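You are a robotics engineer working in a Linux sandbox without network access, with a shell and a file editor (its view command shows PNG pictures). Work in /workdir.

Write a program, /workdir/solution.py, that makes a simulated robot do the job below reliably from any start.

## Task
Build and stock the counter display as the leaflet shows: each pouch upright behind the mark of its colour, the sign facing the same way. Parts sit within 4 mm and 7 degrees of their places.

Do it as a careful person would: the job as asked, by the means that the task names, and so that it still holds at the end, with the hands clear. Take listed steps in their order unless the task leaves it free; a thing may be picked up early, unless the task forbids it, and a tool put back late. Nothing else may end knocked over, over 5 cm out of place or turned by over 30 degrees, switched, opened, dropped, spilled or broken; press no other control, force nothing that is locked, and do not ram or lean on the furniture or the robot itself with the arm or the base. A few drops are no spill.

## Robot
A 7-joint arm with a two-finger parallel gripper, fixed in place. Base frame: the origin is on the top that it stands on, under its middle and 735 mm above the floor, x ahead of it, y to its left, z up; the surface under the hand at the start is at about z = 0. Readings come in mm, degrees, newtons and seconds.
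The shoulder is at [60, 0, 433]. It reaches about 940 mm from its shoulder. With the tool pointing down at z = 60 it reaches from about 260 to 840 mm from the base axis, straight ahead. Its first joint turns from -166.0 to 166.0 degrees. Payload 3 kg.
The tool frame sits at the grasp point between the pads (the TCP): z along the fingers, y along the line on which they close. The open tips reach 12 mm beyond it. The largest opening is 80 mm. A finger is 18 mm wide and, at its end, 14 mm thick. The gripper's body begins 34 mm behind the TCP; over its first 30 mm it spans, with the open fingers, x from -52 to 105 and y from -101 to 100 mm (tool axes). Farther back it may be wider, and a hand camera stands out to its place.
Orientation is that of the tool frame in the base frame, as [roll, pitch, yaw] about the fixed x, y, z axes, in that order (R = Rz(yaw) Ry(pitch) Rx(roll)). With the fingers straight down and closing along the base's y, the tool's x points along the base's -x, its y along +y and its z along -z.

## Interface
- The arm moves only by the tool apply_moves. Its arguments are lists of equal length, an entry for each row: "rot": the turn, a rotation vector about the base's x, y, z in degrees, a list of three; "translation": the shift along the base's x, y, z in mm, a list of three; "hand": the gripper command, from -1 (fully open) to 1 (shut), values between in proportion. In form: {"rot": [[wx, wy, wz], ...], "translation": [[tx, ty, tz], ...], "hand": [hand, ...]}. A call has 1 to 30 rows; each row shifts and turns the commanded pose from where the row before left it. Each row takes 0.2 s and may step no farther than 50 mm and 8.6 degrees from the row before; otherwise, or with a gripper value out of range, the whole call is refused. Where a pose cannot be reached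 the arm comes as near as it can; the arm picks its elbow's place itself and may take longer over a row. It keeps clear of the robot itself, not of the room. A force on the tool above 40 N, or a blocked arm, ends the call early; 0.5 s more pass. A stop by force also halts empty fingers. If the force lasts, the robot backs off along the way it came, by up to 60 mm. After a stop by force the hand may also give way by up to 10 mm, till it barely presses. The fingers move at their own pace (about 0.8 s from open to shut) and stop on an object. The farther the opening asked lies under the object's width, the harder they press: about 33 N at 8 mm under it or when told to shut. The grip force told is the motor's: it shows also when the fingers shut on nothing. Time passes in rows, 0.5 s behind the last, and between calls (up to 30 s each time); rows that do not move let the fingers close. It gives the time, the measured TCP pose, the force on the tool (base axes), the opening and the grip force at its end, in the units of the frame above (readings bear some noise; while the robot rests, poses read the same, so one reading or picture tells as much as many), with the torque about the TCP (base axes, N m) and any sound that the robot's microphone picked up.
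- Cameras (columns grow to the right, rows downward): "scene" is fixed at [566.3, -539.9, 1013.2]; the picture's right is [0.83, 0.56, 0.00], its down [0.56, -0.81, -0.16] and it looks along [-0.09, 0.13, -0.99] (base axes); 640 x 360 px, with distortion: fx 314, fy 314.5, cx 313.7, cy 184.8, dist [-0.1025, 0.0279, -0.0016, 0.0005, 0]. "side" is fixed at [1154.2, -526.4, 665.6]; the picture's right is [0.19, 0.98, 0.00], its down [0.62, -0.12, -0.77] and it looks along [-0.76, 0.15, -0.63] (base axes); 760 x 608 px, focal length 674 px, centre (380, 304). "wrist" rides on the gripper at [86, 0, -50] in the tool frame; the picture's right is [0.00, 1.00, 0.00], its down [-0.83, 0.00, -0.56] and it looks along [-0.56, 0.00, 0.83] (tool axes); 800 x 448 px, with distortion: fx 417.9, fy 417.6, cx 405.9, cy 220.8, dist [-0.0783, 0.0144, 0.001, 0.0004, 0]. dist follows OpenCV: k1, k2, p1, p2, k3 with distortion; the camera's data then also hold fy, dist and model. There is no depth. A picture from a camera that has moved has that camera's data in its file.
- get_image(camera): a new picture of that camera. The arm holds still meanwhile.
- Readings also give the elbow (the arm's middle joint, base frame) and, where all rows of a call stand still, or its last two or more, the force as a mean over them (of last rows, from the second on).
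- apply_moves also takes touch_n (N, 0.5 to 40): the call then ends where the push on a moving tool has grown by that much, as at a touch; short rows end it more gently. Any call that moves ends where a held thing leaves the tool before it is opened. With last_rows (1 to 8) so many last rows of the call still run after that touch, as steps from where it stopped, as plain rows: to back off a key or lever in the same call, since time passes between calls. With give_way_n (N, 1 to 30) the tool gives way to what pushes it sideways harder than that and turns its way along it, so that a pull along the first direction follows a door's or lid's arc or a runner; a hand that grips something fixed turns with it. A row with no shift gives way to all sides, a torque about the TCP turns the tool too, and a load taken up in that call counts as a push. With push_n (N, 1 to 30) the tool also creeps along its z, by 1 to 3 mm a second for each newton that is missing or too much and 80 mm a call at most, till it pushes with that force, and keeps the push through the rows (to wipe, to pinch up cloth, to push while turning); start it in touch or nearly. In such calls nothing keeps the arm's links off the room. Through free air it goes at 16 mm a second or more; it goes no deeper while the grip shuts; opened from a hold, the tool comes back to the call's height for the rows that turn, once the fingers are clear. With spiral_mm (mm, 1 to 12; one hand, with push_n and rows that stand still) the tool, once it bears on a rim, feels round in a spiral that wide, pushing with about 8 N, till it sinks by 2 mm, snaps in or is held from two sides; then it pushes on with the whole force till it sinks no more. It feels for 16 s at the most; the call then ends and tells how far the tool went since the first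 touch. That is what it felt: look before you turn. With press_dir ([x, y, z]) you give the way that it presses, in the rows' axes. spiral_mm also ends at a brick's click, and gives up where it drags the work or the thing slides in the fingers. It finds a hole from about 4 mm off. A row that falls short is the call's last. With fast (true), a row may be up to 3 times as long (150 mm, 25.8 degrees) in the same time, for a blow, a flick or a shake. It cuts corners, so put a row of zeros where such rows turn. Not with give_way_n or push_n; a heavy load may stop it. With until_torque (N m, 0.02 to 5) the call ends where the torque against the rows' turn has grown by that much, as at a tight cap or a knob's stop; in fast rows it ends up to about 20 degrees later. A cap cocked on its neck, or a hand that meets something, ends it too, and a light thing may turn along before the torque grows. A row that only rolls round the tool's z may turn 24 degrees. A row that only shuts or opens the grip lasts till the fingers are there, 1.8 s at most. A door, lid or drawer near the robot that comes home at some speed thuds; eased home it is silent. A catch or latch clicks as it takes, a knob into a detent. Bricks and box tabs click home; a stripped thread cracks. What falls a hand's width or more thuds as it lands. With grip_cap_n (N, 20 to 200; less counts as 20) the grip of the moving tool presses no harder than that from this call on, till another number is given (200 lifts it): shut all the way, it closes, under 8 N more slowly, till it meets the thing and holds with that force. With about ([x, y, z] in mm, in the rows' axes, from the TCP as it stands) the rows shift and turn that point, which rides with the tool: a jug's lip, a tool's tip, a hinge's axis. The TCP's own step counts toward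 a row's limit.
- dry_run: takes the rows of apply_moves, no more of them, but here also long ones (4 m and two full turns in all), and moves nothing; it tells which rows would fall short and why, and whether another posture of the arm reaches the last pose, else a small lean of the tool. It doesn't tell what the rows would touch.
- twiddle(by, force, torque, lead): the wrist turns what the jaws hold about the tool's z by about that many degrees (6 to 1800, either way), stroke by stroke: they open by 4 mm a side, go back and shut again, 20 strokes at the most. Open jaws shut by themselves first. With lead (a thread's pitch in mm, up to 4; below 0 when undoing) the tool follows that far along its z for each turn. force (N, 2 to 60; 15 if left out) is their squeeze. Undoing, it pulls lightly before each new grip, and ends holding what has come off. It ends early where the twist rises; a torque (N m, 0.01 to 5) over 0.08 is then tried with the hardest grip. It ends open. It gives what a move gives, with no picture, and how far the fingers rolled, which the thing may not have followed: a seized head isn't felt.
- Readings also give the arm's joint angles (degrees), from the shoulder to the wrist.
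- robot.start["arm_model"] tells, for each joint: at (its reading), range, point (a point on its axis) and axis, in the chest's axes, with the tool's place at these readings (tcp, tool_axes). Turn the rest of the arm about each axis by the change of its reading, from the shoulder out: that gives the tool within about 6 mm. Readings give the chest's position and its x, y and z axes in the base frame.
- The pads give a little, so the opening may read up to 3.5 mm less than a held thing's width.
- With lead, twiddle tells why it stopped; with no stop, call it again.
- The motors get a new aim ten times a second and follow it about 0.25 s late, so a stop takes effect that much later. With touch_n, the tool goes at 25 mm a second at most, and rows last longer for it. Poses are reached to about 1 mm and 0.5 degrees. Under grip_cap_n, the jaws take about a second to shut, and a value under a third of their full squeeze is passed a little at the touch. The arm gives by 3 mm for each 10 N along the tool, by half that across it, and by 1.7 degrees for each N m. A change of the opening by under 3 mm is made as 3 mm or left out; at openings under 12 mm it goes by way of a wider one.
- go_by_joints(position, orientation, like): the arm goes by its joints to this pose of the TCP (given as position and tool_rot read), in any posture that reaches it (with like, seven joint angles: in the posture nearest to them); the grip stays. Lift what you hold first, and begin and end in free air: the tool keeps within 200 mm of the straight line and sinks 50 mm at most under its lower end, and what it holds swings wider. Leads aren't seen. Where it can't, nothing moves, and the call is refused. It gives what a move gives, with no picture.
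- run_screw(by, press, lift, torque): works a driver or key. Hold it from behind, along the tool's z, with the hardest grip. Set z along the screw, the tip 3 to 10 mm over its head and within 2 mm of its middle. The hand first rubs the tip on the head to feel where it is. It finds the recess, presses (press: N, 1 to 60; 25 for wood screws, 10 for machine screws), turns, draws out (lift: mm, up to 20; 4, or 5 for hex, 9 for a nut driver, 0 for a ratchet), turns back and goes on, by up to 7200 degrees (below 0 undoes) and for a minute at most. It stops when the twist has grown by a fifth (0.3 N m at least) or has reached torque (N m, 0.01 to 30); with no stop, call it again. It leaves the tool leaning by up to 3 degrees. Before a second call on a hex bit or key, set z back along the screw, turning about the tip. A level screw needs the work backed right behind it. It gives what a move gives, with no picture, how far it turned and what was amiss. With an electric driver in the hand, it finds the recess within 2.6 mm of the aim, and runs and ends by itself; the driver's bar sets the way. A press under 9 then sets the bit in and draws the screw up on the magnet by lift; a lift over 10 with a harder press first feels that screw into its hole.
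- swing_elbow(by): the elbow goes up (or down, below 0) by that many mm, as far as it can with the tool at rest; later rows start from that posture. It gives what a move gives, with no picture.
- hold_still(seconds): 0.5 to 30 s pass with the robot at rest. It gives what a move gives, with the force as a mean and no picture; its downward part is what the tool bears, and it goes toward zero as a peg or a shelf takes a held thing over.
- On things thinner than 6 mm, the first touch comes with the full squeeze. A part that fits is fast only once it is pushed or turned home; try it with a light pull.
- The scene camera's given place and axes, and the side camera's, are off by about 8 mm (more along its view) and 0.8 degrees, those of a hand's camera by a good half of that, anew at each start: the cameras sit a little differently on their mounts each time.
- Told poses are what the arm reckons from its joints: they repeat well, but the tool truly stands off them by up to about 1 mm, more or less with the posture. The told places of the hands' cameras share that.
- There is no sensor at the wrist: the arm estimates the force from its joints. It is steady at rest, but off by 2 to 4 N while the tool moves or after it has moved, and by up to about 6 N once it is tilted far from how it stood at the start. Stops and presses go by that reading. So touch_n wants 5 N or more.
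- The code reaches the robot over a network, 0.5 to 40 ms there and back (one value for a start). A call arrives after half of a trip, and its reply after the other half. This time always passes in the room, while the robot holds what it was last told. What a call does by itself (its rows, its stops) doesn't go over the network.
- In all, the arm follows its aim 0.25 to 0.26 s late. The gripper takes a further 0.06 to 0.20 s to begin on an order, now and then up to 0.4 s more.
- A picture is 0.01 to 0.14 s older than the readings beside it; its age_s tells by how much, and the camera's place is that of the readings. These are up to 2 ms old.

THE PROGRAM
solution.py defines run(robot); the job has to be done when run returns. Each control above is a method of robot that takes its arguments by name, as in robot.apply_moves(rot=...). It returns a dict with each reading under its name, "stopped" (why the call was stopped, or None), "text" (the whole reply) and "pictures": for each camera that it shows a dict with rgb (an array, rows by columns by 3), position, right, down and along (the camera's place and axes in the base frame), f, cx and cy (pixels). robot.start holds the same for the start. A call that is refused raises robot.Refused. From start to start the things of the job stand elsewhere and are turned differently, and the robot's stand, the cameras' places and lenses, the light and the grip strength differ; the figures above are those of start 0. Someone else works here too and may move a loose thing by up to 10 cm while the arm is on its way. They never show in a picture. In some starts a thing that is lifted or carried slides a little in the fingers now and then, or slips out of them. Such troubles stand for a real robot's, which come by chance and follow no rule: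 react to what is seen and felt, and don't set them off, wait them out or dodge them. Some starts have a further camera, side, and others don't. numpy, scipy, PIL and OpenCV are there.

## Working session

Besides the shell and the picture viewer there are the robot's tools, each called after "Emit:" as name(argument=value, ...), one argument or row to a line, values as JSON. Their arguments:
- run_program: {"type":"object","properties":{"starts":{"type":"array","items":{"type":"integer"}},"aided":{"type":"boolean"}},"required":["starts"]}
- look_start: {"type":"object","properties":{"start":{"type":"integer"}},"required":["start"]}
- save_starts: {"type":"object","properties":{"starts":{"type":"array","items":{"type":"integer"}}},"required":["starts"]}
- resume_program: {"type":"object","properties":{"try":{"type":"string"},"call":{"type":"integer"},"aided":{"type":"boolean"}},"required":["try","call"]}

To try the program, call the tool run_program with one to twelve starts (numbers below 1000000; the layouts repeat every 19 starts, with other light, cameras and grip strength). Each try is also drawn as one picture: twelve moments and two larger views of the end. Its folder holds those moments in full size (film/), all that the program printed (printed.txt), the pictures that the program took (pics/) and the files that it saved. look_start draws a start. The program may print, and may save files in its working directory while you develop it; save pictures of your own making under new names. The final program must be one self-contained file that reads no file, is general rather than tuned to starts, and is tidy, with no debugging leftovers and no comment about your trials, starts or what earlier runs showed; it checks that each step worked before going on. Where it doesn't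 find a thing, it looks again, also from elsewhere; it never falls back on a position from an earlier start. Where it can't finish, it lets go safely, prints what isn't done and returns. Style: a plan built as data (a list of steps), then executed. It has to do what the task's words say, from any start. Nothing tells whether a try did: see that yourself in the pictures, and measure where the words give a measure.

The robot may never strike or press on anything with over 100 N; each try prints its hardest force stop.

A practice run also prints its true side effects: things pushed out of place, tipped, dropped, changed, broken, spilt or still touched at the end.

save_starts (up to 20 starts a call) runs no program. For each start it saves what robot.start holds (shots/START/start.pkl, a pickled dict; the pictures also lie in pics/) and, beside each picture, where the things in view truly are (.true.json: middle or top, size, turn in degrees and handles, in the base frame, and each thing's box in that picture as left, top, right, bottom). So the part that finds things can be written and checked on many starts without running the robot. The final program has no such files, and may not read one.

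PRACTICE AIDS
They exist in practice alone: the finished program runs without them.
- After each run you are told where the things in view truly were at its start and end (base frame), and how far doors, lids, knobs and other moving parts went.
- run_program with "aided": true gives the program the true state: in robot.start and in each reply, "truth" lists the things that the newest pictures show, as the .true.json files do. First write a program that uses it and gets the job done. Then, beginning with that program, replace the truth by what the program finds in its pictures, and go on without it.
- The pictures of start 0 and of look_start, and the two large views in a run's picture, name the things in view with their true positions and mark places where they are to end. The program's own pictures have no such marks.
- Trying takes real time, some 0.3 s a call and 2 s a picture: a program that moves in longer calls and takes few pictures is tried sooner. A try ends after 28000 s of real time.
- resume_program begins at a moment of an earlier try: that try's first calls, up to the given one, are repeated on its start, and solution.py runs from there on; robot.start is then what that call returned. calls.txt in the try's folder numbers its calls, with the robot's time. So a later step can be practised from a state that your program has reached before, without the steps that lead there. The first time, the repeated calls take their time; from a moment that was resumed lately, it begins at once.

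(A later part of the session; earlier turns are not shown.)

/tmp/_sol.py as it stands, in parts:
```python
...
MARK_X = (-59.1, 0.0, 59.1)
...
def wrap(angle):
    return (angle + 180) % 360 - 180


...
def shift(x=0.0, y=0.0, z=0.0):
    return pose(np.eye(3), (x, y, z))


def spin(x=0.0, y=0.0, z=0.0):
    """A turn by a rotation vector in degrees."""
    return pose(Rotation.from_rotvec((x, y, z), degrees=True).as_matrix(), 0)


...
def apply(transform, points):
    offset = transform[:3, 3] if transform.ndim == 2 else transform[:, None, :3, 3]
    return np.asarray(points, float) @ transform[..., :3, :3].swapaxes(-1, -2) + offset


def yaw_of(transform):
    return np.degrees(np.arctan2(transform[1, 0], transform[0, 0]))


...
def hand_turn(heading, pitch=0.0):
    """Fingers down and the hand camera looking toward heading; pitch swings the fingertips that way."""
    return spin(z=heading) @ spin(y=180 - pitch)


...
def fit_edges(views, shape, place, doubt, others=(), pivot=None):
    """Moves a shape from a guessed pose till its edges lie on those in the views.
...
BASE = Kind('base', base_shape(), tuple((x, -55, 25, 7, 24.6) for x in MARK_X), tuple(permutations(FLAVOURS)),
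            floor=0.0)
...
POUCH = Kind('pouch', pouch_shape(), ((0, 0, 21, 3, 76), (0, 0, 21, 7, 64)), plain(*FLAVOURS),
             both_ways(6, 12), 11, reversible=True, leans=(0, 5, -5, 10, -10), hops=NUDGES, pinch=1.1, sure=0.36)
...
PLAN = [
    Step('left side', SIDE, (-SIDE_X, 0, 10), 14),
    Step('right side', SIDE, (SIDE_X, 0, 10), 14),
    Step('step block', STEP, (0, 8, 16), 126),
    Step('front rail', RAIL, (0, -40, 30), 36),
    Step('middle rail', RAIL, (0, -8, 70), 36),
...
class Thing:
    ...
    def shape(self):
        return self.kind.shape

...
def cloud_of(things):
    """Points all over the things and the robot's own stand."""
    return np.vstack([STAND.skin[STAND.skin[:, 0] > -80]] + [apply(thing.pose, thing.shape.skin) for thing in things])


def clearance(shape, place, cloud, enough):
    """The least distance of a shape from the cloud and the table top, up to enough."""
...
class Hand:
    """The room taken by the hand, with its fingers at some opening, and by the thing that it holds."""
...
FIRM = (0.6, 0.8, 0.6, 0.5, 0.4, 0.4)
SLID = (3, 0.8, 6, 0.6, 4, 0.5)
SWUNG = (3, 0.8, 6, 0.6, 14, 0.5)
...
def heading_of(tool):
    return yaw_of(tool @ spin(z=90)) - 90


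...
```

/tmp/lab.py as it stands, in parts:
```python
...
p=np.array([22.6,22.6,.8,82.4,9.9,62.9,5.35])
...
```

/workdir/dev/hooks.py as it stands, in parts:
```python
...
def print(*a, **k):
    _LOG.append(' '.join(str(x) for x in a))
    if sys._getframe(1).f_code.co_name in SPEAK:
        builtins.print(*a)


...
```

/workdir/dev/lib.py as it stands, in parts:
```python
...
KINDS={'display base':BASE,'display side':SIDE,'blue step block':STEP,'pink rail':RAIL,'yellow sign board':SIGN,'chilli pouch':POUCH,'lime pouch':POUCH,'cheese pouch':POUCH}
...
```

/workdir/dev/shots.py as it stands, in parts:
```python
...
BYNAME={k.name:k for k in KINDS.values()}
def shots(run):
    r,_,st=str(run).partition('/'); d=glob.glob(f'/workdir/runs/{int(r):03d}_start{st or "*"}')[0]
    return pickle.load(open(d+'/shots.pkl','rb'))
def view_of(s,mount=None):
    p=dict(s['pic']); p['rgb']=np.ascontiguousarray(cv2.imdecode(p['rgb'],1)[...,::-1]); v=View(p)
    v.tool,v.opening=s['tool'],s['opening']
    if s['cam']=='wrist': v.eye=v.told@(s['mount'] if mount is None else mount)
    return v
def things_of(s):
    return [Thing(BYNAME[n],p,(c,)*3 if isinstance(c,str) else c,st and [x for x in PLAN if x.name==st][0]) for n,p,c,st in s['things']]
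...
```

```bash
cd /workdir; cat > dev/final.py <<'EOF'
"""true errors of the placed parts against the true base, from the last truth seen (aided runs)"""
import sys; sys.path.insert(0,'/workdir/dev')
from shots import *
for run in sys.argv[1:]:
    S=shots(run); last=S[-3:]
    T={(t['name'],tuple(t['centre'])):t for s in last for t in (s['truth'] or []) if t['name'] in KINDS}.values()
    b=[t for t in T if t['name']=='display base']
    if not b: print(run,'no base'); continue
    b=b[0]; est=[p for n,p,c,st in S[-1]['things'] if n=='base'][0]
    yaw=yaw_of(est)
    B=shift(*b['centre'][:2])@spin(z=yaw); out=[]
    for st in PLAN:
        want=apply(shift(*st.seat),st.kind.shape.middle)
        c=[(np.linalg.norm(apply(inv(B),t['centre'])-want),i,t) for i,t in enumerate(T) if KINDS[t['name']] is st.kind]
        if not c: out.append('-'); continue
        d,_,t=min(c); e=apply(inv(B),t['centre'])-want
        out.append('-' if d>20 else f"{e[0]:.1f},{e[1]:.1f},{e[2]:.0f}/{max(t['tilt'],abs((t['yaw']-yaw+90)%180-90)):.0f}")
    print(run,'est-true',(est[:2,3]-b['centre'][:2]).round(1),round(wrap(yaw-b['yaw']),1),'\n  ',' '.join(out[:6]),'\n  ',' '.join(out[6:]))
EOF
python3 dev/final.py 15/7 15/9 15/10 15/12 15/13 15/14 12/4 12/5 12/6 12/9
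```

```text
15/7 est-true [-2.1 -1.8] -0.5 
   0.3,-0.3,0/1 0.3,1.6,0/1 1.3,-0.0,0/1 1.2,-0.1,0/1 -0.4,0.4,0/1 1.3,1.0,-0/1 
   -0.7,-0.4,0/0 2.2,-0.7,0/1 -0.6,0.1,0/1 4.3,0.2,0/0 - - -
15/9 est-true [ 1.  -0.3] -0.8 
   0.6,-0.9,0/1 0.3,0.6,0/1 1.7,-0.1,0/1 0.7,-0.5,0/1 0.2,-0.5,0/1 1.0,0.0,-0/0 
   0.7,-0.3,0/0 2.6,-1.4,0/1 1.1,-0.3,0/0 0.2,-1.1,0/1 1.9,-0.0,0/1 1.3,0.8,0/0 1.2,-0.2,0/0
15/10 est-true [0. 1.] -0.5 
   0.4,-0.8,0/1 -0.6,1.8,0/1 0.9,0.5,0/1 -0.2,0.7,0/1 -0.2,0.7,0/1 -0.2,0.7,-0/1 
   2.5,-2.0,0/2 0.9,-0.5,0/0 -0.7,0.9,0/0 -1.3,-1.0,0/1 -0.8,0.0,0/1 1.7,1.5,0/0 -0.3,1.2,0/1
15/12 est-true [1.3 1.2] -0.2 
   0.3,-1.0,0/0 -0.3,1.0,0/0 0.5,-0.7,0/0 1.4,0.4,0/0 -0.3,-0.2,0/0 0.0,-0.5,-0/0 
   -3.2,0.1,0/1 -0.7,-1.0,0/0 -0.8,0.5,0/0 2.2,-0.6,0/0 0.2,0.5,0/0 0.3,1.0,0/0 -0.4,-0.2,0/0
15/13 est-true [1.1 2. ] 0.5 
   0.3,0.8,0/1 -0.3,-0.8,0/1 0.2,0.1,0/1 0.5,-0.7,0/1 -0.2,-0.1,0/1 1.0,-0.7,-0/1 
   1.1,-0.7,0/0 -1.6,-1.9,0/2 0.1,-0.7,0/1 -2.7,0.5,0/1 -0.0,-0.1,0/0 0.4,-0.7,0/1 -0.0,-0.2,0/1
15/14 est-true [-0.7  2.2] -0.2 
   0.3,-0.1,0/0 -0.2,1.1,0/0 2.1,-0.2,0/0 -0.3,0.7,0/0 1.0,0.8,0/0 1.4,1.0,-0/0 
   1.8,-0.1,0/1 1.4,0.9,0/1 -0.2,1.1,0/0 2.2,0.5,0/1 0.7,0.7,0/0 2.1,0.5,0/0 1.6,1.2,0/0
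12/4 est-true [-0.8  0.1] -0.2 
   0.2,-1.1,0/0 -0.3,0.1,0/0 -0.0,-0.9,0/0 0.5,-0.4,0/0 0.9,-0.2,0/0 0.3,0.2,-0/0 
   1.6,-1.1,0/0 -1.7,0.3,0/0 0.7,-0.0,0/0 0.3,0.8,0/0 1.7,0.5,0/0 0.3,1.7,0/0 -0.5,0.4,0/0
12/5 est-true [-0.2 -0. ] 0.0 
   0.4,-0.2,0/0 0.3,-0.5,0/0 -0.1,0.5,0/0 1.4,-0.3,0/0 0.1,-0.5,0/0 1.0,0.1,-0/0 
   1.0,-0.1,0/0 -0.9,0.2,0/0 0.1,0.5,0/0 0.8,0.7,0/0 -1.0,0.9,0/0 -2.1,0.5,0/0 0.8,-1.8,0/0
12/6 est-true [0.6 0.6] -0.1 
   0.6,-0.3,0/0 0.4,0.6,0/0 0.9,-0.4,0/0 1.2,-0.2,0/0 0.0,0.7,0/0 -0.9,0.7,-0/0 
   -0.7,-0.3,0/0 -1.3,-1.0,0/0 2.0,-0.7,0/0 2.0,-0.9,0/0 -1.0,-0.3,0/0 -2.8,-0.4,0/0 -
12/9 est-true [ 1. -0.] 0.4 
   1.0,0.3,0/1 0.3,0.3,0/0 1.4,-1.1,0/1 1.9,0.1,0/0 0.2,-0.5,0/0 -0.2,-0.6,-0/0 
   -0.2,0.2,0/1 - - - - - -
```

```bash
cd /workdir; cat > dev/pouchpath.py <<'EOF'
"""true place of each pouch in the true base frame through seating, and what was believed"""
import sys; sys.path.insert(0,'/workdir/dev')
from shots import *
for run in sys.argv[1:]:
    S=shots(run); print(run); line=''
    for i,s in enumerate(S):
        if not s['truth'] or s['tool'] is None: continue
        b=[t for t in s['truth'] if t['name']=='display base']
        est=[p for n,p,c,st in s['things'] if n=='base']
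        if not b or not est: continue
        B=shift(*b[0]['centre'][:2])@spin(z=yaw_of(est[0])); E=est[0]
        if s['held'] and s['held'][0]=='pouch' and s['stack'][1]!='take':
            want=apply(s['tool']@inv(s['held'][1]),POUCH.shape.middle); 
            t=min([t for t in s['truth'] if KINDS.get(t['name']) is POUCH],key=lambda t:np.linalg.norm(want-t['centre']))
            m=min(MARK_X,key=lambda x:abs(x-apply(inv(E),want)[0]))
            line+=f" | T{apply(inv(B),t['centre'])[0]-m:5.1f} E{apply(inv(E),want)[0]-m:5.1f} b{apply(inv(B),E[:3,3])[0]:5.1f}"; lastw=want
        elif line and 'inspect' in s['stack']:
            t=min([t for t in s['truth'] if KINDS.get(t['name']) is POUCH],key=lambda t:np.linalg.norm(lastw-t['centre']))
            print(i,line,f"| after T{apply(inv(B),t['centre'])[0]-m:5.1f}  heading {wrap(heading_of(S[i-1]['tool'])-yaw_of(E)):.0f}"); line=''
EOF
python3 dev/pouchpath.py 15/7 15/9 15/10 15/12 15/13 15/14; grep "judge \['pouch" runs/015_start12/log.txt | cut -c1-140
```

```text
15/7
69  | T -1.3 E  0.2 b  2.1 | T -0.4 E  0.1 b  3.0 | T -0.7 E -0.3 b  2.6 | after T -0.7  heading -180
114  | T139.8 E138.8 b  2.6 | T  3.5 E -0.4 b  2.4 | T  2.8 E  0.3 b  2.3 | T  2.2 E  0.1 b  3.0 | after T  2.2  heading 0
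122  | T -1.2 E -0.4 b  2.5 | T -1.9 E -0.4 b  2.3 | T -0.6 E  0.5 b  2.4 | after T -0.6  heading -180
133  | T  4.7 E  0.3 b  2.4 | T  2.8 E  0.5 b  3.0 | T  4.7 E  0.2 b  2.8 | after T  4.3  heading -0
15/9
73  | T  0.7 E -0.1 b  0.7 | T -0.2 E -0.7 b  1.1 | T  0.7 E  0.2 b  1.0 | after T  0.7  heading -0
81  | T  2.6 E -0.2 b  1.1 | T  1.7 E -0.2 b  0.7 | T  3.0 E  0.1 b  1.0 | after T  2.6  heading -1
89  | T -0.2 E -0.4 b  0.8 | T  1.1 E -0.3 b  0.8 | T  1.1 E  0.1 b  0.9 | after T  1.1  heading 0
97  | T  0.5 E -0.1 b  0.8 | T -0.4 E -0.6 b  0.6 | T  0.2 E -0.4 b  1.2 | after T  0.2  heading 1
105  | T  0.6 E -0.3 b  1.2 | T  1.8 E  0.0 b  1.1 | T  1.8 E  0.2 b  0.9 | after T  1.9  heading 1
113  | T  1.9 E  0.4 b  1.0 | T  1.9 E  0.3 b  1.0 | T  1.3 E  0.0 b  1.0 | after T  1.3  heading 0
15/10
66  | T  1.3 E -0.2 b  1.2 | T  1.1 E  0.2 b  1.6 | T  1.3 E  0.1 b  1.2 | after T  2.5  heading -178
77  | T  0.4 E  0.0 b  1.1 | T  1.6 E -0.1 b  1.5 | T  0.9 E  0.2 b  1.2 | after T  0.9  heading 179
85  | T -1.2 E -0.1 b  1.0 | T -1.7 E -0.2 b  1.1 | T -0.7 E  0.1 b  0.8 | after T -0.7  heading -180
96  | T  2.0 E -0.1 b  0.8 | T  0.8 E  0.2 b  1.5 | T  0.8 E -0.0 b  1.4 | after T -1.4  heading 0
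104  | T  1.9 E  0.3 b  1.7 | T  1.3 E -0.1 b  1.3 | T  0.2 E  0.2 b  1.3 | after T -0.8  heading -0
112  | T  0.5 E  0.1 b  1.2 | T  1.9 E -0.1 b  1.2 | T  3.0 E -0.2 b  1.3 | after T  1.7  heading -0
15/12
66  | T -1.0 E  0.1 b  0.8 | T -2.0 E -0.5 b  0.9 | T -3.0 E -0.7 b  0.8 | after T -3.2  heading -179
77  | T  0.3 E  0.3 b  0.8 | T  0.3 E -0.2 b  1.1 | T  0.3 E  0.0 b  0.6 | after T -0.7  heading -180
85  | T -0.9 E -0.1 b  0.7 | T  0.4 E -0.3 b  0.7 | T -1.8 E -0.9 b  0.4 | after T -0.8  heading -180
93  | T  1.3 E  0.4 b  0.9 | T  1.0 E -0.4 b  0.7 | T  2.2 E  0.6 b  1.0 | after T  2.2  heading -0
101  | T  0.6 E -0.5 b  1.0 | T  0.1 E -0.1 b  0.6 | T  0.1 E  0.0 b  0.8 | after T  0.1  heading -0
109  | T  0.7 E -0.1 b  0.8 | T  0.4 E -0.2 b  0.7 | T  1.3 E -0.3 b  1.1 | after T  0.3  heading -0
15/13
99  | T  2.8 E  0.5 b  0.2 | T  1.1 E -0.5 b -0.0 | T  1.5 E  0.6 b  0.0 | T140.3 E138.3 b  0.0 | T  0.6 E  0.6 b -0.4 | T 26.4 E 27.4 b -0.4 | T211.2 E211.6 b  0.5 | T111.1 E109.0 b  0.5 | T  8.9 E  9.4 b  0.5 | T -8.4 E -8.6 b  0.5 | T-129.8 E-131.0 b  0.5 | T-389.7 E-389.2 b  0.5 | T-67.1 E-67.4 b  0.5 | T-152.1 E-152.7 b  0.5 | T-439.2 E-440.7 b  0.5 | T  2.9 E -0.3 b  0.5 | T  2.9 E  0.2 b -0.1 | T  1.5 E -0.2 b  0.3 | T  0.6 E  0.3 b  0.3 | T  0.6 E  0.1 b  0.3 | T -0.7 E -0.5 b -0.0 | after T  1.1  heading 0
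107  | T  1.1 E  0.2 b  0.2 | T  0.2 E  0.3 b -0.1 | T -0.7 E  0.5 b -0.2 | after T -1.6  heading -1
115  | T  0.5 E  0.2 b  0.2 | T  0.6 E  0.5 b -0.6 | T  1.5 E  0.3 b -0.0 | after T  0.1  heading 0
123  | T -0.6 E  0.2 b -0.1 | T -0.4 E  0.2 b  0.7 | T -2.6 E -0.6 b  0.1 | after T -2.9  heading 179
131  | T -0.5 E  0.3 b  0.2 | T -0.0 E  0.1 b -0.0 | T -0.1 E -0.2 b  0.0 | after T -0.1  heading -0
139  | T  0.4 E  0.3 b  0.1 | T -0.0 E  0.2 b -0.1 | T  0.4 E -0.0 b -0.0 | after T  0.4  heading -0
15/14
68  | T  2.6 E  0.2 b  2.5 | T  1.9 E -0.0 b  2.4 | T  1.8 E  0.2 b  2.3 | after T  1.8  heading -0
79  | T  3.1 E -0.0 b  2.4 | T  2.4 E  0.2 b  1.9 | T  2.3 E -0.2 b  1.8 | after T  1.3  heading -0
87  | T  1.1 E -0.1 b  2.2 | T -0.2 E -0.0 b  2.4 | T -0.3 E  0.1 b  2.1 | after T -0.2  heading -180
95  | T  4.0 E -0.0 b  2.5 | T  1.4 E  0.1 b  2.5 | T  2.3 E -0.1 b  2.7 | after T  2.3  heading -0
106  | T  2.4 E  0.0 b  2.5 | T  0.7 E  0.5 b  2.4 | T  0.8 E  0.2 b  2.5 | after T  0.8  heading 0
114  | T  3.9 E  0.3 b  2.6 | T  1.1 E -0.2 b  2.0 | T  2.2 E -0.4 b  2.6 | after T  2.2  heading 0
    fit judge ['pouch'] v[66] d=[-0.14 -4.7  -1.46  0.73 -0.11  0.3 ] s=0.67 n=36 ends=0.31
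    fit judge ['pouch'] v[67, 68, 69] d=[ 2.95 -0.66 -0.27  1.23  0.44 -0.24] s=0.72 n=87 ends=0.60
    fit judge ['pouch'] v[77] d=[-0.4   0.86  0.32 -0.5  -0.06 -0.3 ] s=0.90 n=20 ends=0.88
    fit judge ['pouch'] v[85] d=[ 0.46  0.2   0.15 -0.08  0.24 -0.34] s=0.90 n=20 ends=0.77
    fit judge ['pouch'] v[93] d=[ 0.77 -0.42 -0.08 -0.61  0.46 -0.76] s=0.89 n=31 ends=0.58
    fit judge ['pouch'] v[101] d=[ 0.14  1.55  0.39  0.3  -0.11  0.04] s=0.55 n=45 ends=0.56
    fit judge ['pouch'] v[109] d=[-0.19 -0.1   0.03 -0.43  0.1  -0.18] s=0.71 n=31 ends=0.87
    fit judge ['pouch'] v[117, 118, 119] d=[ 2.81 -0.77 -1.31  0.65  0.51  0.34] s=0.64 n=72 ends=0.85
    fit judge ['pouch'] v[117, 118, 119] d=[ 0.15 -0.65  0.28 -0.47  0.13 -0.76] s=0.67 n=92 ends=0.65
    fit judge ['pouch'] v[117, 118, 119] d=[ 0.63 -0.5  -1.31  0.49 -0.04 -0.04] s=0.75 n=81 ends=0.86
    fit judge ['pouch'] v[117, 118, 119] d=[ 0.79  0.11 -1.45 -0.31  0.43 -0.35] s=0.41 n=89 ends=0.67
    fit judge ['pouch'] v[117, 118, 119] d=[-0.26 -0.09 -2.06 -2.16  0.4  -0.82] s=0.65 n=90 ends=0.73
    fit judge ['pouch'] v[117, 118, 119] d=[ 0.29  0.03 -1.54 -1.24  0.06 -0.51] s=0.71 n=89 ends=0.69
```

```bash
cd /workdir; for s in 7 9 10 12 13 14; do echo == $s; grep -A1 "select .* pouch" runs/015_start$s/log.txt | grep grasp | cut -c10-150; done; sed -n 1,12p runs/015_start10/log.txt | cut -c1-200
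```

```text
== 7
 [12.    0.   97.14] z [-0.14  0.   -0.99] x [ 0.99 -0.   -0.14] lean 0 cost 3.2 at [ 792.1  -349.13    5.36] seat [-59.1   9.   64. ] cpu 1.
 [-12.    0.   95.5] z [ 0.37  0.   -0.93] x [-0.93  0.   -0.37] lean 5 cost 6.5 at [ 793.52 -430.36    6.56] seat [ 0.  9. 64.] cpu 1.6
 [ 0.  0. 93.] z [ 0.  0. -1.] x [-1.  0. -0.] lean 0 cost 2.3 at [ 631.53 -354.68    6.07] seat [ 0.  9. 64.] cpu 1.4
 [ 0.  0. 93.] z [-0.  0. -1.] x [ 1. -0. -0.] lean 0 cost 2.1 at [ 712.03 -354.03    5.97] seat [59.1  9.  64. ] cpu 1.7
 [-6.  0. 93.] z [ 0.  0. -1.] x [-1.  0. -0.] lean 0 cost 3.2 at [ 712.79 -434.25    6.47] seat [-59.1 -25.   31. ] cpu 1.7
== 9
 [ 6.    0.   94.14] z [-0.14  0.   -0.99] x [ 0.99 -0.   -0.14] lean 0 cost 3.0 at [ 815.46 -289.46    5.44] seat [-59.1   9.   64. ] cpu 1.
 [-12.     0.    94.92] z [ 0.26  0.   -0.97] x [-0.97  0.   -0.26] lean 5 cost 5.0 at [ 814.43 -368.82    5.46] seat [ 0.  9. 64.] cpu 1.7
 [ 0.  0. 93.] z [-0.  0. -1.] x [ 1. -0. -0.] lean 0 cost 2.0 at [ 654.13 -366.82    5.65] seat [59.1  9.  64. ] cpu 2.1
 [ 0.  0. 93.] z [-0.  0. -1.] x [ 1. -0. -0.] lean 0 cost 2.6 at [ 733.64 -368.25    5.3 ] seat [-59.1 -25.   30. ] cpu 1.7
 [ 0.  0. 96.] z [-0.  0. -1.] x [ 1. -0. -0.] lean 0 cost 4.1 at [ 655.77 -286.1     5.5 ] seat [  0. -25.  35.] cpu 5.3
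 [ 0.  0. 93.] z [-0.  0. -1.] x [ 1. -0. -0.] lean 0 cost 3.8 at [ 735.72 -288.2     5.64] seat [ 59.1 -25.   36. ] cpu 5.2
== 10
 [12.    0.   94.14] z [-0.14  0.   -0.99] x [ 0.99 -0.   -0.14] lean 0 cost 2.6 at [ 783.89 -345.18    5.62] seat [-59.1   9.   64. ] cpu 1.
 [12.    0.   94.92] z [-0.26  0.   -0.97] x [ 0.97 -0.   -0.26] lean 0 cost 4.3 at [ 778.8  -425.96    5.91] seat [ 0.  9. 64.] cpu 1.5
 [ 0.  0. 93.] z [-0.  0. -1.] x [ 1. -0. -0.] lean 0 cost 1.9 at [ 704.46 -340.04    5.38] seat [59.1  9.  64. ] cpu 1.9
 [ 0.  0. 96.] z [-0.  0. -1.] x [ 1. -0. -0.] lean 0 cost 4.0 at [ 698.59 -420.42    5.68] seat [-59.1 -25.   34. ] cpu 3.2
 [ 6.  0. 96.] z [-0.  0. -1.] x [ 1. -0. -0.] lean 0 cost 4.3 at [ 624.71 -335.29    6.01] seat [  0. -25.  35.] cpu 5.0
 [12.  0. 93.] z [-0.  0. -1.] x [ 1. -0. -0.] lean 0 cost 3.6 at [ 619.35 -414.87    5.94] seat [ 59.1 -25.   33. ] cpu 2.8
== 12
 [ 0.  0. 93.] z [ 0.  0. -1.] x [-1.  0. -0.] lean 0 cost 2.2 at [ 702.13 -372.66    5.1 ] seat [-59.1   9.   64. ] cpu 2.4
 [-12.     0.    94.14] z [ 0.14  0.   -0.99] x [-0.99  0.   -0.14] lean 0 cost 2.8 at [ 781.89 -365.38    5.83] seat [ 0.  9. 64.] cpu 1.6
 [ 0.  0. 93.] z [ 0.  0. -1.] x [-1.  0. -0.] lean 0 cost 1.7 at [ 622.92 -379.99    5.46] seat [59.1  9.  64. ] cpu 1.8
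 [ 0.  0. 93.] z [ 0.  0. -1.] x [-1.  0. -0.] lean 0 cost 2.4 at [ 774.87 -285.14    5.39] seat [-59.1 -25.   31. ] cpu 1.7
 [ 6.  0. 93.] z [ 0.  0. -1.] x [-1.  0. -0.] lean 0 cost 4.2 at [ 615.6  -299.52    5.41] seat [  0. -25.  37.] cpu 4.9
 [ 0.  0. 93.] z [ 0.  0. -1.] x [-1.  0. -0.] lean 0 cost 3.1 at [ 695.08 -292.75    5.34] seat [ 59.1 -25.   30. ] cpu 1.9
== 13
 [12.    0.   94.92] z [-0.26  0.   -0.97] x [ 0.97 -0.   -0.26] lean 0 cost 3.6 at [ 829.31 -312.26    5.06] seat [-59.1   9.   64. ] cpu 1.
 [ 6.  0. 93.] z [-0.  0. -1.] x [ 1. -0. -0.] lean 0 cost 2.6 at [ 747.15 -390.47    5.33] seat [-59.1   9.   64. ] cpu 2.4
 [12.   0.  95.5] z [-0.37  0.   -0.93] x [ 0.93 -0.   -0.37] lean 5 cost 8.1 at [ 826.98 -392.19    6.46] seat [ 0.  9. 64.] cpu 1.7
 [-6.  0. 93.] z [-0.  0. -1.] x [ 1. -0. -0.] lean 0 cost 1.9 at [ 666.94 -388.52    5.38] seat [59.1  9.  64. ] cpu 1.4
 [ 6.    0.   94.92] z [-0.26  0.   -0.97] x [ 0.97 -0.   -0.26] lean 0 cost 7.4 at [ 829.78 -313.13    5.63] seat [-59.1 -25.   37. ] cpu 2.
 [ 0.  0. 93.] z [-0.  0. -1.] x [ 1. -0. -0.] lean 0 cost 3.8 at [ 669.24 -308.34    6.94] seat [  0. -25.  36.] cpu 4.6
 [ 0.  0. 93.] z [-0.  0. -1.] x [ 1. -0. -0.] lean 0 cost 4.0 at [ 749.48 -310.47    5.88] seat [ 59.1 -25.   37. ] cpu 4.4
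== 14
 [-6.    0.   94.14] z [ 0.14  0.   -0.99] x [-0.99  0.   -0.14] lean 0 cost 2.7 at [ 808.76 -296.56    5.26] seat [-59.1   9.   64. ] cpu 1.
 [-12.    0.   95.5] z [ 0.37  0.   -0.93] x [-0.93  0.   -0.37] lean 0 cost 5.1 at [ 811.32 -377.65    6.38] seat [ 0.  9. 64.] cpu 1.5
 [ 0.  0. 93.] z [ 0.  0. -1.] x [-1.  0. -0.] lean 0 cost 2.0 at [ 729.08 -299.6     5.1 ] seat [59.1  9.  64. ] cpu 1.7
 [ 6.  0. 93.] z [ 0.  0. -1.] x [-1.  0. -0.] lean 0 cost 4.2 at [ 731.58 -380.07    5.66] seat [-59.1 -25.   37. ] cpu 2.9
 [ 6.  0. 96.] z [ 0.  0. -1.] x [-1.  0. -0.] lean 0 cost 3.9 at [ 648.64 -302.68    6.4 ] seat [  0. -25.  34.] cpu 3.8
 [ 0.  0. 93.] z [ 0.  0. -1.] x [-1.  0. -0.] lean 0 cost 3.1 at [ 651.09 -382.33    6.37] seat [ 59.1 -25.   31. ] cpu 2.5
[0] t=0.0 survey
    lead [ 460.03 -420.47   11.97] of [(0.77, 408, -419), (0.74, 513, -449), (0.54, 708, -394), (0.54, 718, -284), (0.5, 423, -364)]
    fit spot_display ['base'] v[1] d=[-1.32  1.41  2.28 -1.11  0.24  0.  ] s=0.35 n=496 ends=0.40
    fit spot_display ['base'] v[1] d=[-0.69  3.06  3.08 -0.56 -0.16 -0.  ] s=0.98 n=407 ends=0.99
    fit spot_display ['base'] v[1] d=[ 1.91  1.14  1.25 -0.87 -0.67 -0.21] s=0.35 n=495 ends=0.33
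    fit spot_display ['base'] v[1] d=[ 1.06  1.05  2.75 -1.19 -0.37  0.08] s=0.46 n=407 ends=0.21
    mount [-1.25  1.41  3.89  0.65 -0.14  0.7 ] quality 1.00 views 6 base [ 411.56 -416.86   -0.4     0.04    0.07   75.2 ]
    lead [ 687.7  -397.57   49.08] of [(0.89, 618, -344), (0.83, 768, -434), (0.83, 693, -349), (0.8, 613, -424), (0.79, 773, -354)]
[42] t=66.4 spot_parts
    fit fit ['pouch'] v[9, 10, 11] d=[ 0.02  0.01 -0.06  0.    0.03 -0.06] s=0.68 n=100 ends=0.74
    fit fit ['pouch'] v[9, 10, 11] d=[ 0.02  0.01 -0.09 -0.01 -0.02 -0.01] s=0.63 n=100 ends=0.46
    fit fit ['pouch'] v[9, 10, 11] d=[ 0.03  0.01 -0.32  0.   -0.01 -0.09] s=0.57 n=100 ends=0.57
```

```bash
cd /workdir; cat > dev/slides.py <<'EOF'
"""firm and loose in-hand fits against the truth"""
import sys; sys.path.insert(0,'/workdir/dev')
from shots import *
for run in sys.argv[1:]:
    S=shots(run); grip=None; n=0
    for i,s in enumerate(S):
        if s['held'] and s['held'][0]!='pouch' and s['truth'] and s['tool'] is not None:
            kind=BYNAME[s['held'][0]]
            if s['stack'][1]=='take': grip=s['held'][1]; n=0
            n+=1
            if grip is None or n>4: continue
            pl=s['tool']@inv(grip); want=apply(pl,kind.shape.middle)
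            c=[t for t in s['truth'] if KINDS.get(t['name']) is kind]
            if not c: continue
            t=min(c,key=lambda t:np.linalg.norm(want-t['centre']))
            v=view_of(s); T=things_of(s)
            fits=[fit_edges([v],kind.shape,pl,d,T,grip) for d in (FIRM,SLID,SWUNG)]
            tilt=lambda p: np.degrees(np.arccos(min(1,p[2,2])))
            off=(pl@spin(z=kind.heading))[:3,:3].T@(t['centre']-want)
            real=abs(off[2])>2.2 or abs(t['tilt']-tilt(pl))>1.6
            if real or max(f.support for f in fits)>fits[0].support+0.1 or fits[0].support<0.72:
                out=[]
                for f in fits:
                    e=(pl@spin(z=kind.heading))[:3,:3].T@(t['centre']-apply(f.pose,kind.shape.middle))
                    out.append(f"s{f.support:.2f} n{f.count:.0f} e{e[0]:.0f},{e[2]:.0f} t{tilt(f.pose):.1f}")
                print(run,i,kind.name,'REAL' if real else '    ',f"off {off[0]:.0f},{off[2]:.0f} t{t['tilt']} |",' | '.join(out),flush=True)
EOF
(python3 dev/slides.py 15/7 15/8 15/9 15/10 12/7 12/8 > /tmp/a.txt &
python3 dev/slides.py 15/11 15/12 15/13 15/14 13/8 14/7 14/8 > /tmp/b.txt; wait); cat /tmp/a.txt /tmp/b.txt
```

```text
15/7 20 side      off 1,-0 t0 | s0.75 n95 e0,-0 t0.4 | s0.90 n64 e-1,2 t1.4 | s0.89 n69 e-0,0 t1.1
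15/7 21 side      off 1,0 t1 | s0.75 n92 e1,0 t1.6 | s0.94 n91 e-0,1 t0.4 | s0.94 n91 e-0,1 t0.4
15/7 26 side      off 1,0 t0 | s0.77 n94 e1,0 t0.7 | s0.96 n59 e0,-1 t1.3 | s0.83 n77 e1,-1 t1.1
15/7 27 side      off 1,0 t0 | s0.82 n94 e1,0 t0.3 | s0.92 n62 e-0,0 t1.1 | s0.91 n66 e0,8 t1.2
15/7 58 rail REAL off 2,-3 t1 | s0.93 n67 e2,-3 t0.3 | s0.97 n66 e2,0 t0.7 | s0.97 n67 e2,0 t0.7
15/7 59 rail REAL off 2,-3 t1 | s0.84 n67 e2,-3 t0.2 | s0.81 n63 e3,-7 t1.5 | s0.95 n65 e2,-1 t0.7
15/7 60 rail REAL off 3,-3 t0 | s0.81 n64 e3,-3 t1.1 | s0.97 n67 e3,-1 t0.5 | s0.85 n46 e3,-8 t0.7
15/9 30 side      off 1,0 t0 | s0.70 n88 e1,0 t0.2 | s0.70 n84 e2,-0 t0.2 | s0.33 n86 e-8,2 t13.1
15/9 46 rail      off -1,0 t0 | s0.71 n28 e-1,-0 t0.2 | s0.86 n28 e-1,-3 t2.3 | s0.82 n28 e-1,-3 t2.3
15/9 47 rail      off -1,0 t1 | s0.73 n30 e-1,0 t2.1 | s0.90 n29 e-1,-1 t0.3 | s0.93 n30 e-1,-1 t0.5
15/10 21 side      off -1,-0 t0 | s0.76 n79 e-1,-0 t0.5 | s0.89 n79 e-1,0 t1.5 | s0.98 n82 e1,1 t0.8
15/10 28 side      off -1,-0 t0 | s0.82 n88 e-0,-0 t1.0 | s0.85 n86 e-0,0 t1.1 | s0.93 n86 e1,-1 t0.3
15/10 47 rail      off 0,-0 t1 | s0.84 n38 e0,-1 t0.4 | s0.83 n33 e1,-1 t0.3 | s0.95 n35 e-1,-0 t4.0
15/10 55 rail      off 0,0 t1 | s0.86 n32 e0,-0 t0.8 | s0.94 n35 e0,-2 t0.9 | s1.00 n38 e0,-2 t0.5
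12/8 27 side REAL off 1,-79 t0 | s0.55 n76 e0,-79 t0.2 | s0.58 n74 e-1,-79 t0.9 | s0.41 n104 e-28,-69 t23.2
12/8 28 side REAL off 1,-195 t0 | s0.40 n75 e1,-195 t0.3 | s0.41 n67 e2,-197 t1.1 | s0.40 n51 e23,-211 t22.5
12/8 29 side REAL off 2,-21 t0 | s0.28 n65 e1,-21 t0.3 | s0.35 n77 e-6,-11 t5.0 | s0.39 n97 e-17,-7 t13.4
12/8 30 side      off 1,2 t0 | s0.37 n77 e1,2 t0.2 | s0.48 n94 e-12,11 t7.3 | s0.39 n96 e-12,14 t12.2
12/8 51 rail REAL off -1,-0 t2 | s0.95 n40 e-1,-1 t0.4 | s0.95 n42 e-1,-1 t0.4 | s0.95 n42 e-1,-1 t0.4
15/11 29 side      off -1,0 t0 | s0.86 n76 e-1,0 t1.1 | s0.98 n87 e3,-2 t2.6 | s0.95 n94 e3,-3 t2.9
15/12 20 side      off 1,0 t0 | s0.71 n96 e1,0 t0.1 | s0.69 n96 e1,0 t0.5 | s0.67 n94 e3,1 t1.8
15/12 113 sign      off -1,1 t0 | s0.81 n36 e-1,0 t0.2 | s0.91 n35 e-1,-1 t1.7 | s0.91 n34 e-1,-1 t1.7
15/13 44 rail      off -1,-0 t0 | s0.79 n42 e-1,-1 t0.3 | s0.93 n42 e-0,-0 t1.4 | s0.93 n42 e-0,-0 t1.5
15/14 20 side      off -2,0 t0 | s0.66 n92 e-1,0 t1.0 | s0.81 n88 e-0,-0 t2.3 | s0.83 n88 e1,0 t1.1
15/14 27 side      off -0,-1 t0 | s0.67 n96 e1,-1 t0.2 | s0.14 n86 e3,-2 t4.7 | s0.86 n96 e2,-0 t0.2Traceback (most recent call last):
  File "/workdir/dev/slides.py", line 5, in <module>
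    S=shots(run); grip=None; n=0
  File "/workdir/dev/shots.py", line 7, in shots
    return pickle.load(open(d+'/shots.pkl','rb'))
                       ~~~~^^^^^^^^^^^^^^^^^^^^^
FileNotFoundError: [Errno 2] No such file or directory: '/workdir/runs/013_start8/shots.pkl'
```

```bash
cd /workdir; cat > /tmp/t.py <<'EOF'
import sys; sys.path.insert(0,'/workdir/dev')
from shots import *
base=shift(500,-300)
things=[Thing(BASE,base)]+[Thing(s.kind,base@shift(*s.seat)) for s in PLAN[:9]]
cloud=cloud_of(things)
for st in PLAN[9:12]:
  for flip in (0,180):
    g=shift(0,0,93)@hand_turn(flip)
    for op in (5,11,13):
        h=Hand(op)
        print(st.name,flip,op,[[round(float(clearance(sh,base@shift(z=d)@shift(*st.seat)@g@pl,cloud,12)),1) for sh,pl in h.solids] for d in (0,4,7,10,14)])
EOF
python3 /tmp/t.py
```

```text
front left pouch 0 5 [[-2.5, -1.0], [0.3, 3.0], [2.6, 4.1], [5.0, 4.1], [9.0, 5.0]]
front left pouch 0 11 [[-2.5, -1.0], [0.3, 1.1], [2.6, 1.1], [5.0, 1.1], [9.0, 2.5]]
front left pouch 0 13 [[-2.5, -1.0], [0.3, 0.1], [2.6, 0.1], [5.0, 0.1], [9.0, 1.6]]
front left pouch 180 5 [[-2.5, -1.0], [0.3, 3.0], [2.6, 4.1], [5.0, 4.1], [9.0, 5.0]]
front left pouch 180 11 [[-2.5, -1.0], [0.3, 1.1], [2.6, 1.1], [5.0, 1.1], [9.0, 2.5]]
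front left pouch 180 13 [[-2.5, -1.0], [0.3, 0.1], [2.6, 0.1], [5.0, 0.1], [9.0, 1.6]]
front middle pouch 0 5 [[-2.5, -1.0], [0.3, 3.0], [2.6, 4.1], [5.0, 4.1], [9.0, 5.0]]
front middle pouch 0 11 [[-2.5, -1.0], [0.3, 1.1], [2.6, 1.1], [5.0, 1.1], [9.0, 2.5]]
front middle pouch 0 13 [[-2.5, -1.0], [0.3, 0.1], [2.6, 0.1], [5.0, 0.1], [9.0, 1.6]]
front middle pouch 180 5 [[-2.5, -1.0], [0.3, 3.0], [2.6, 4.1], [5.0, 4.1], [9.0, 5.0]]
front middle pouch 180 11 [[-2.5, -1.0], [0.3, 1.1], [2.6, 1.1], [5.0, 1.1], [9.0, 2.5]]
front middle pouch 180 13 [[-2.5, -1.0], [0.3, 0.1], [2.6, 0.1], [5.0, 0.1], [9.0, 1.6]]
front right pouch 0 5 [[-2.5, -1.0], [0.3, 3.0], [2.6, 4.1], [5.0, 4.1], [9.0, 5.0]]
front right pouch 0 11 [[-2.5, -1.0], [0.3, 1.1], [2.6, 1.1], [5.0, 1.1], [9.0, 2.5]]
front right pouch 0 13 [[-2.5, -1.0], [0.3, 0.1], [2.6, 0.1], [5.0, 0.1], [9.0, 1.6]]
front right pouch 180 5 [[-2.5, -1.0], [0.3, 3.0], [2.6, 4.1], [5.0, 4.1], [9.0, 5.0]]
front right pouch 180 11 [[-2.5, -1.0], [0.3, 1.1], [2.6, 1.1], [5.0, 1.1], [9.0, 2.5]]
front right pouch 180 13 [[-2.5, -1.0], [0.3, 0.1], [2.6, 0.1], [5.0, 0.1], [9.0, 1.6]]
```

```bash
cd /workdir; python3 - <<'EOF'
import cv2,numpy as np,glob
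ims=[]
for s in range(0,19,1):
    f=f'shots/{s}/pics/000_scene.png'
    im=cv2.imread(f)
    if im is None: continue
    cv2.putText(im,str(s),(4,18),0,.6,(255,255,255),2); ims.append(im)
ims=ims[:12]
cv2.imwrite('/tmp/v.png',np.vstack([np.hstack(ims[i:i+3]) for i in range(0,12,3)]))
EOF
ls shots
```

```text
0
1
10
11
12
13
14
15
16
17
18
2
3
4
5
6
7
8
9
```

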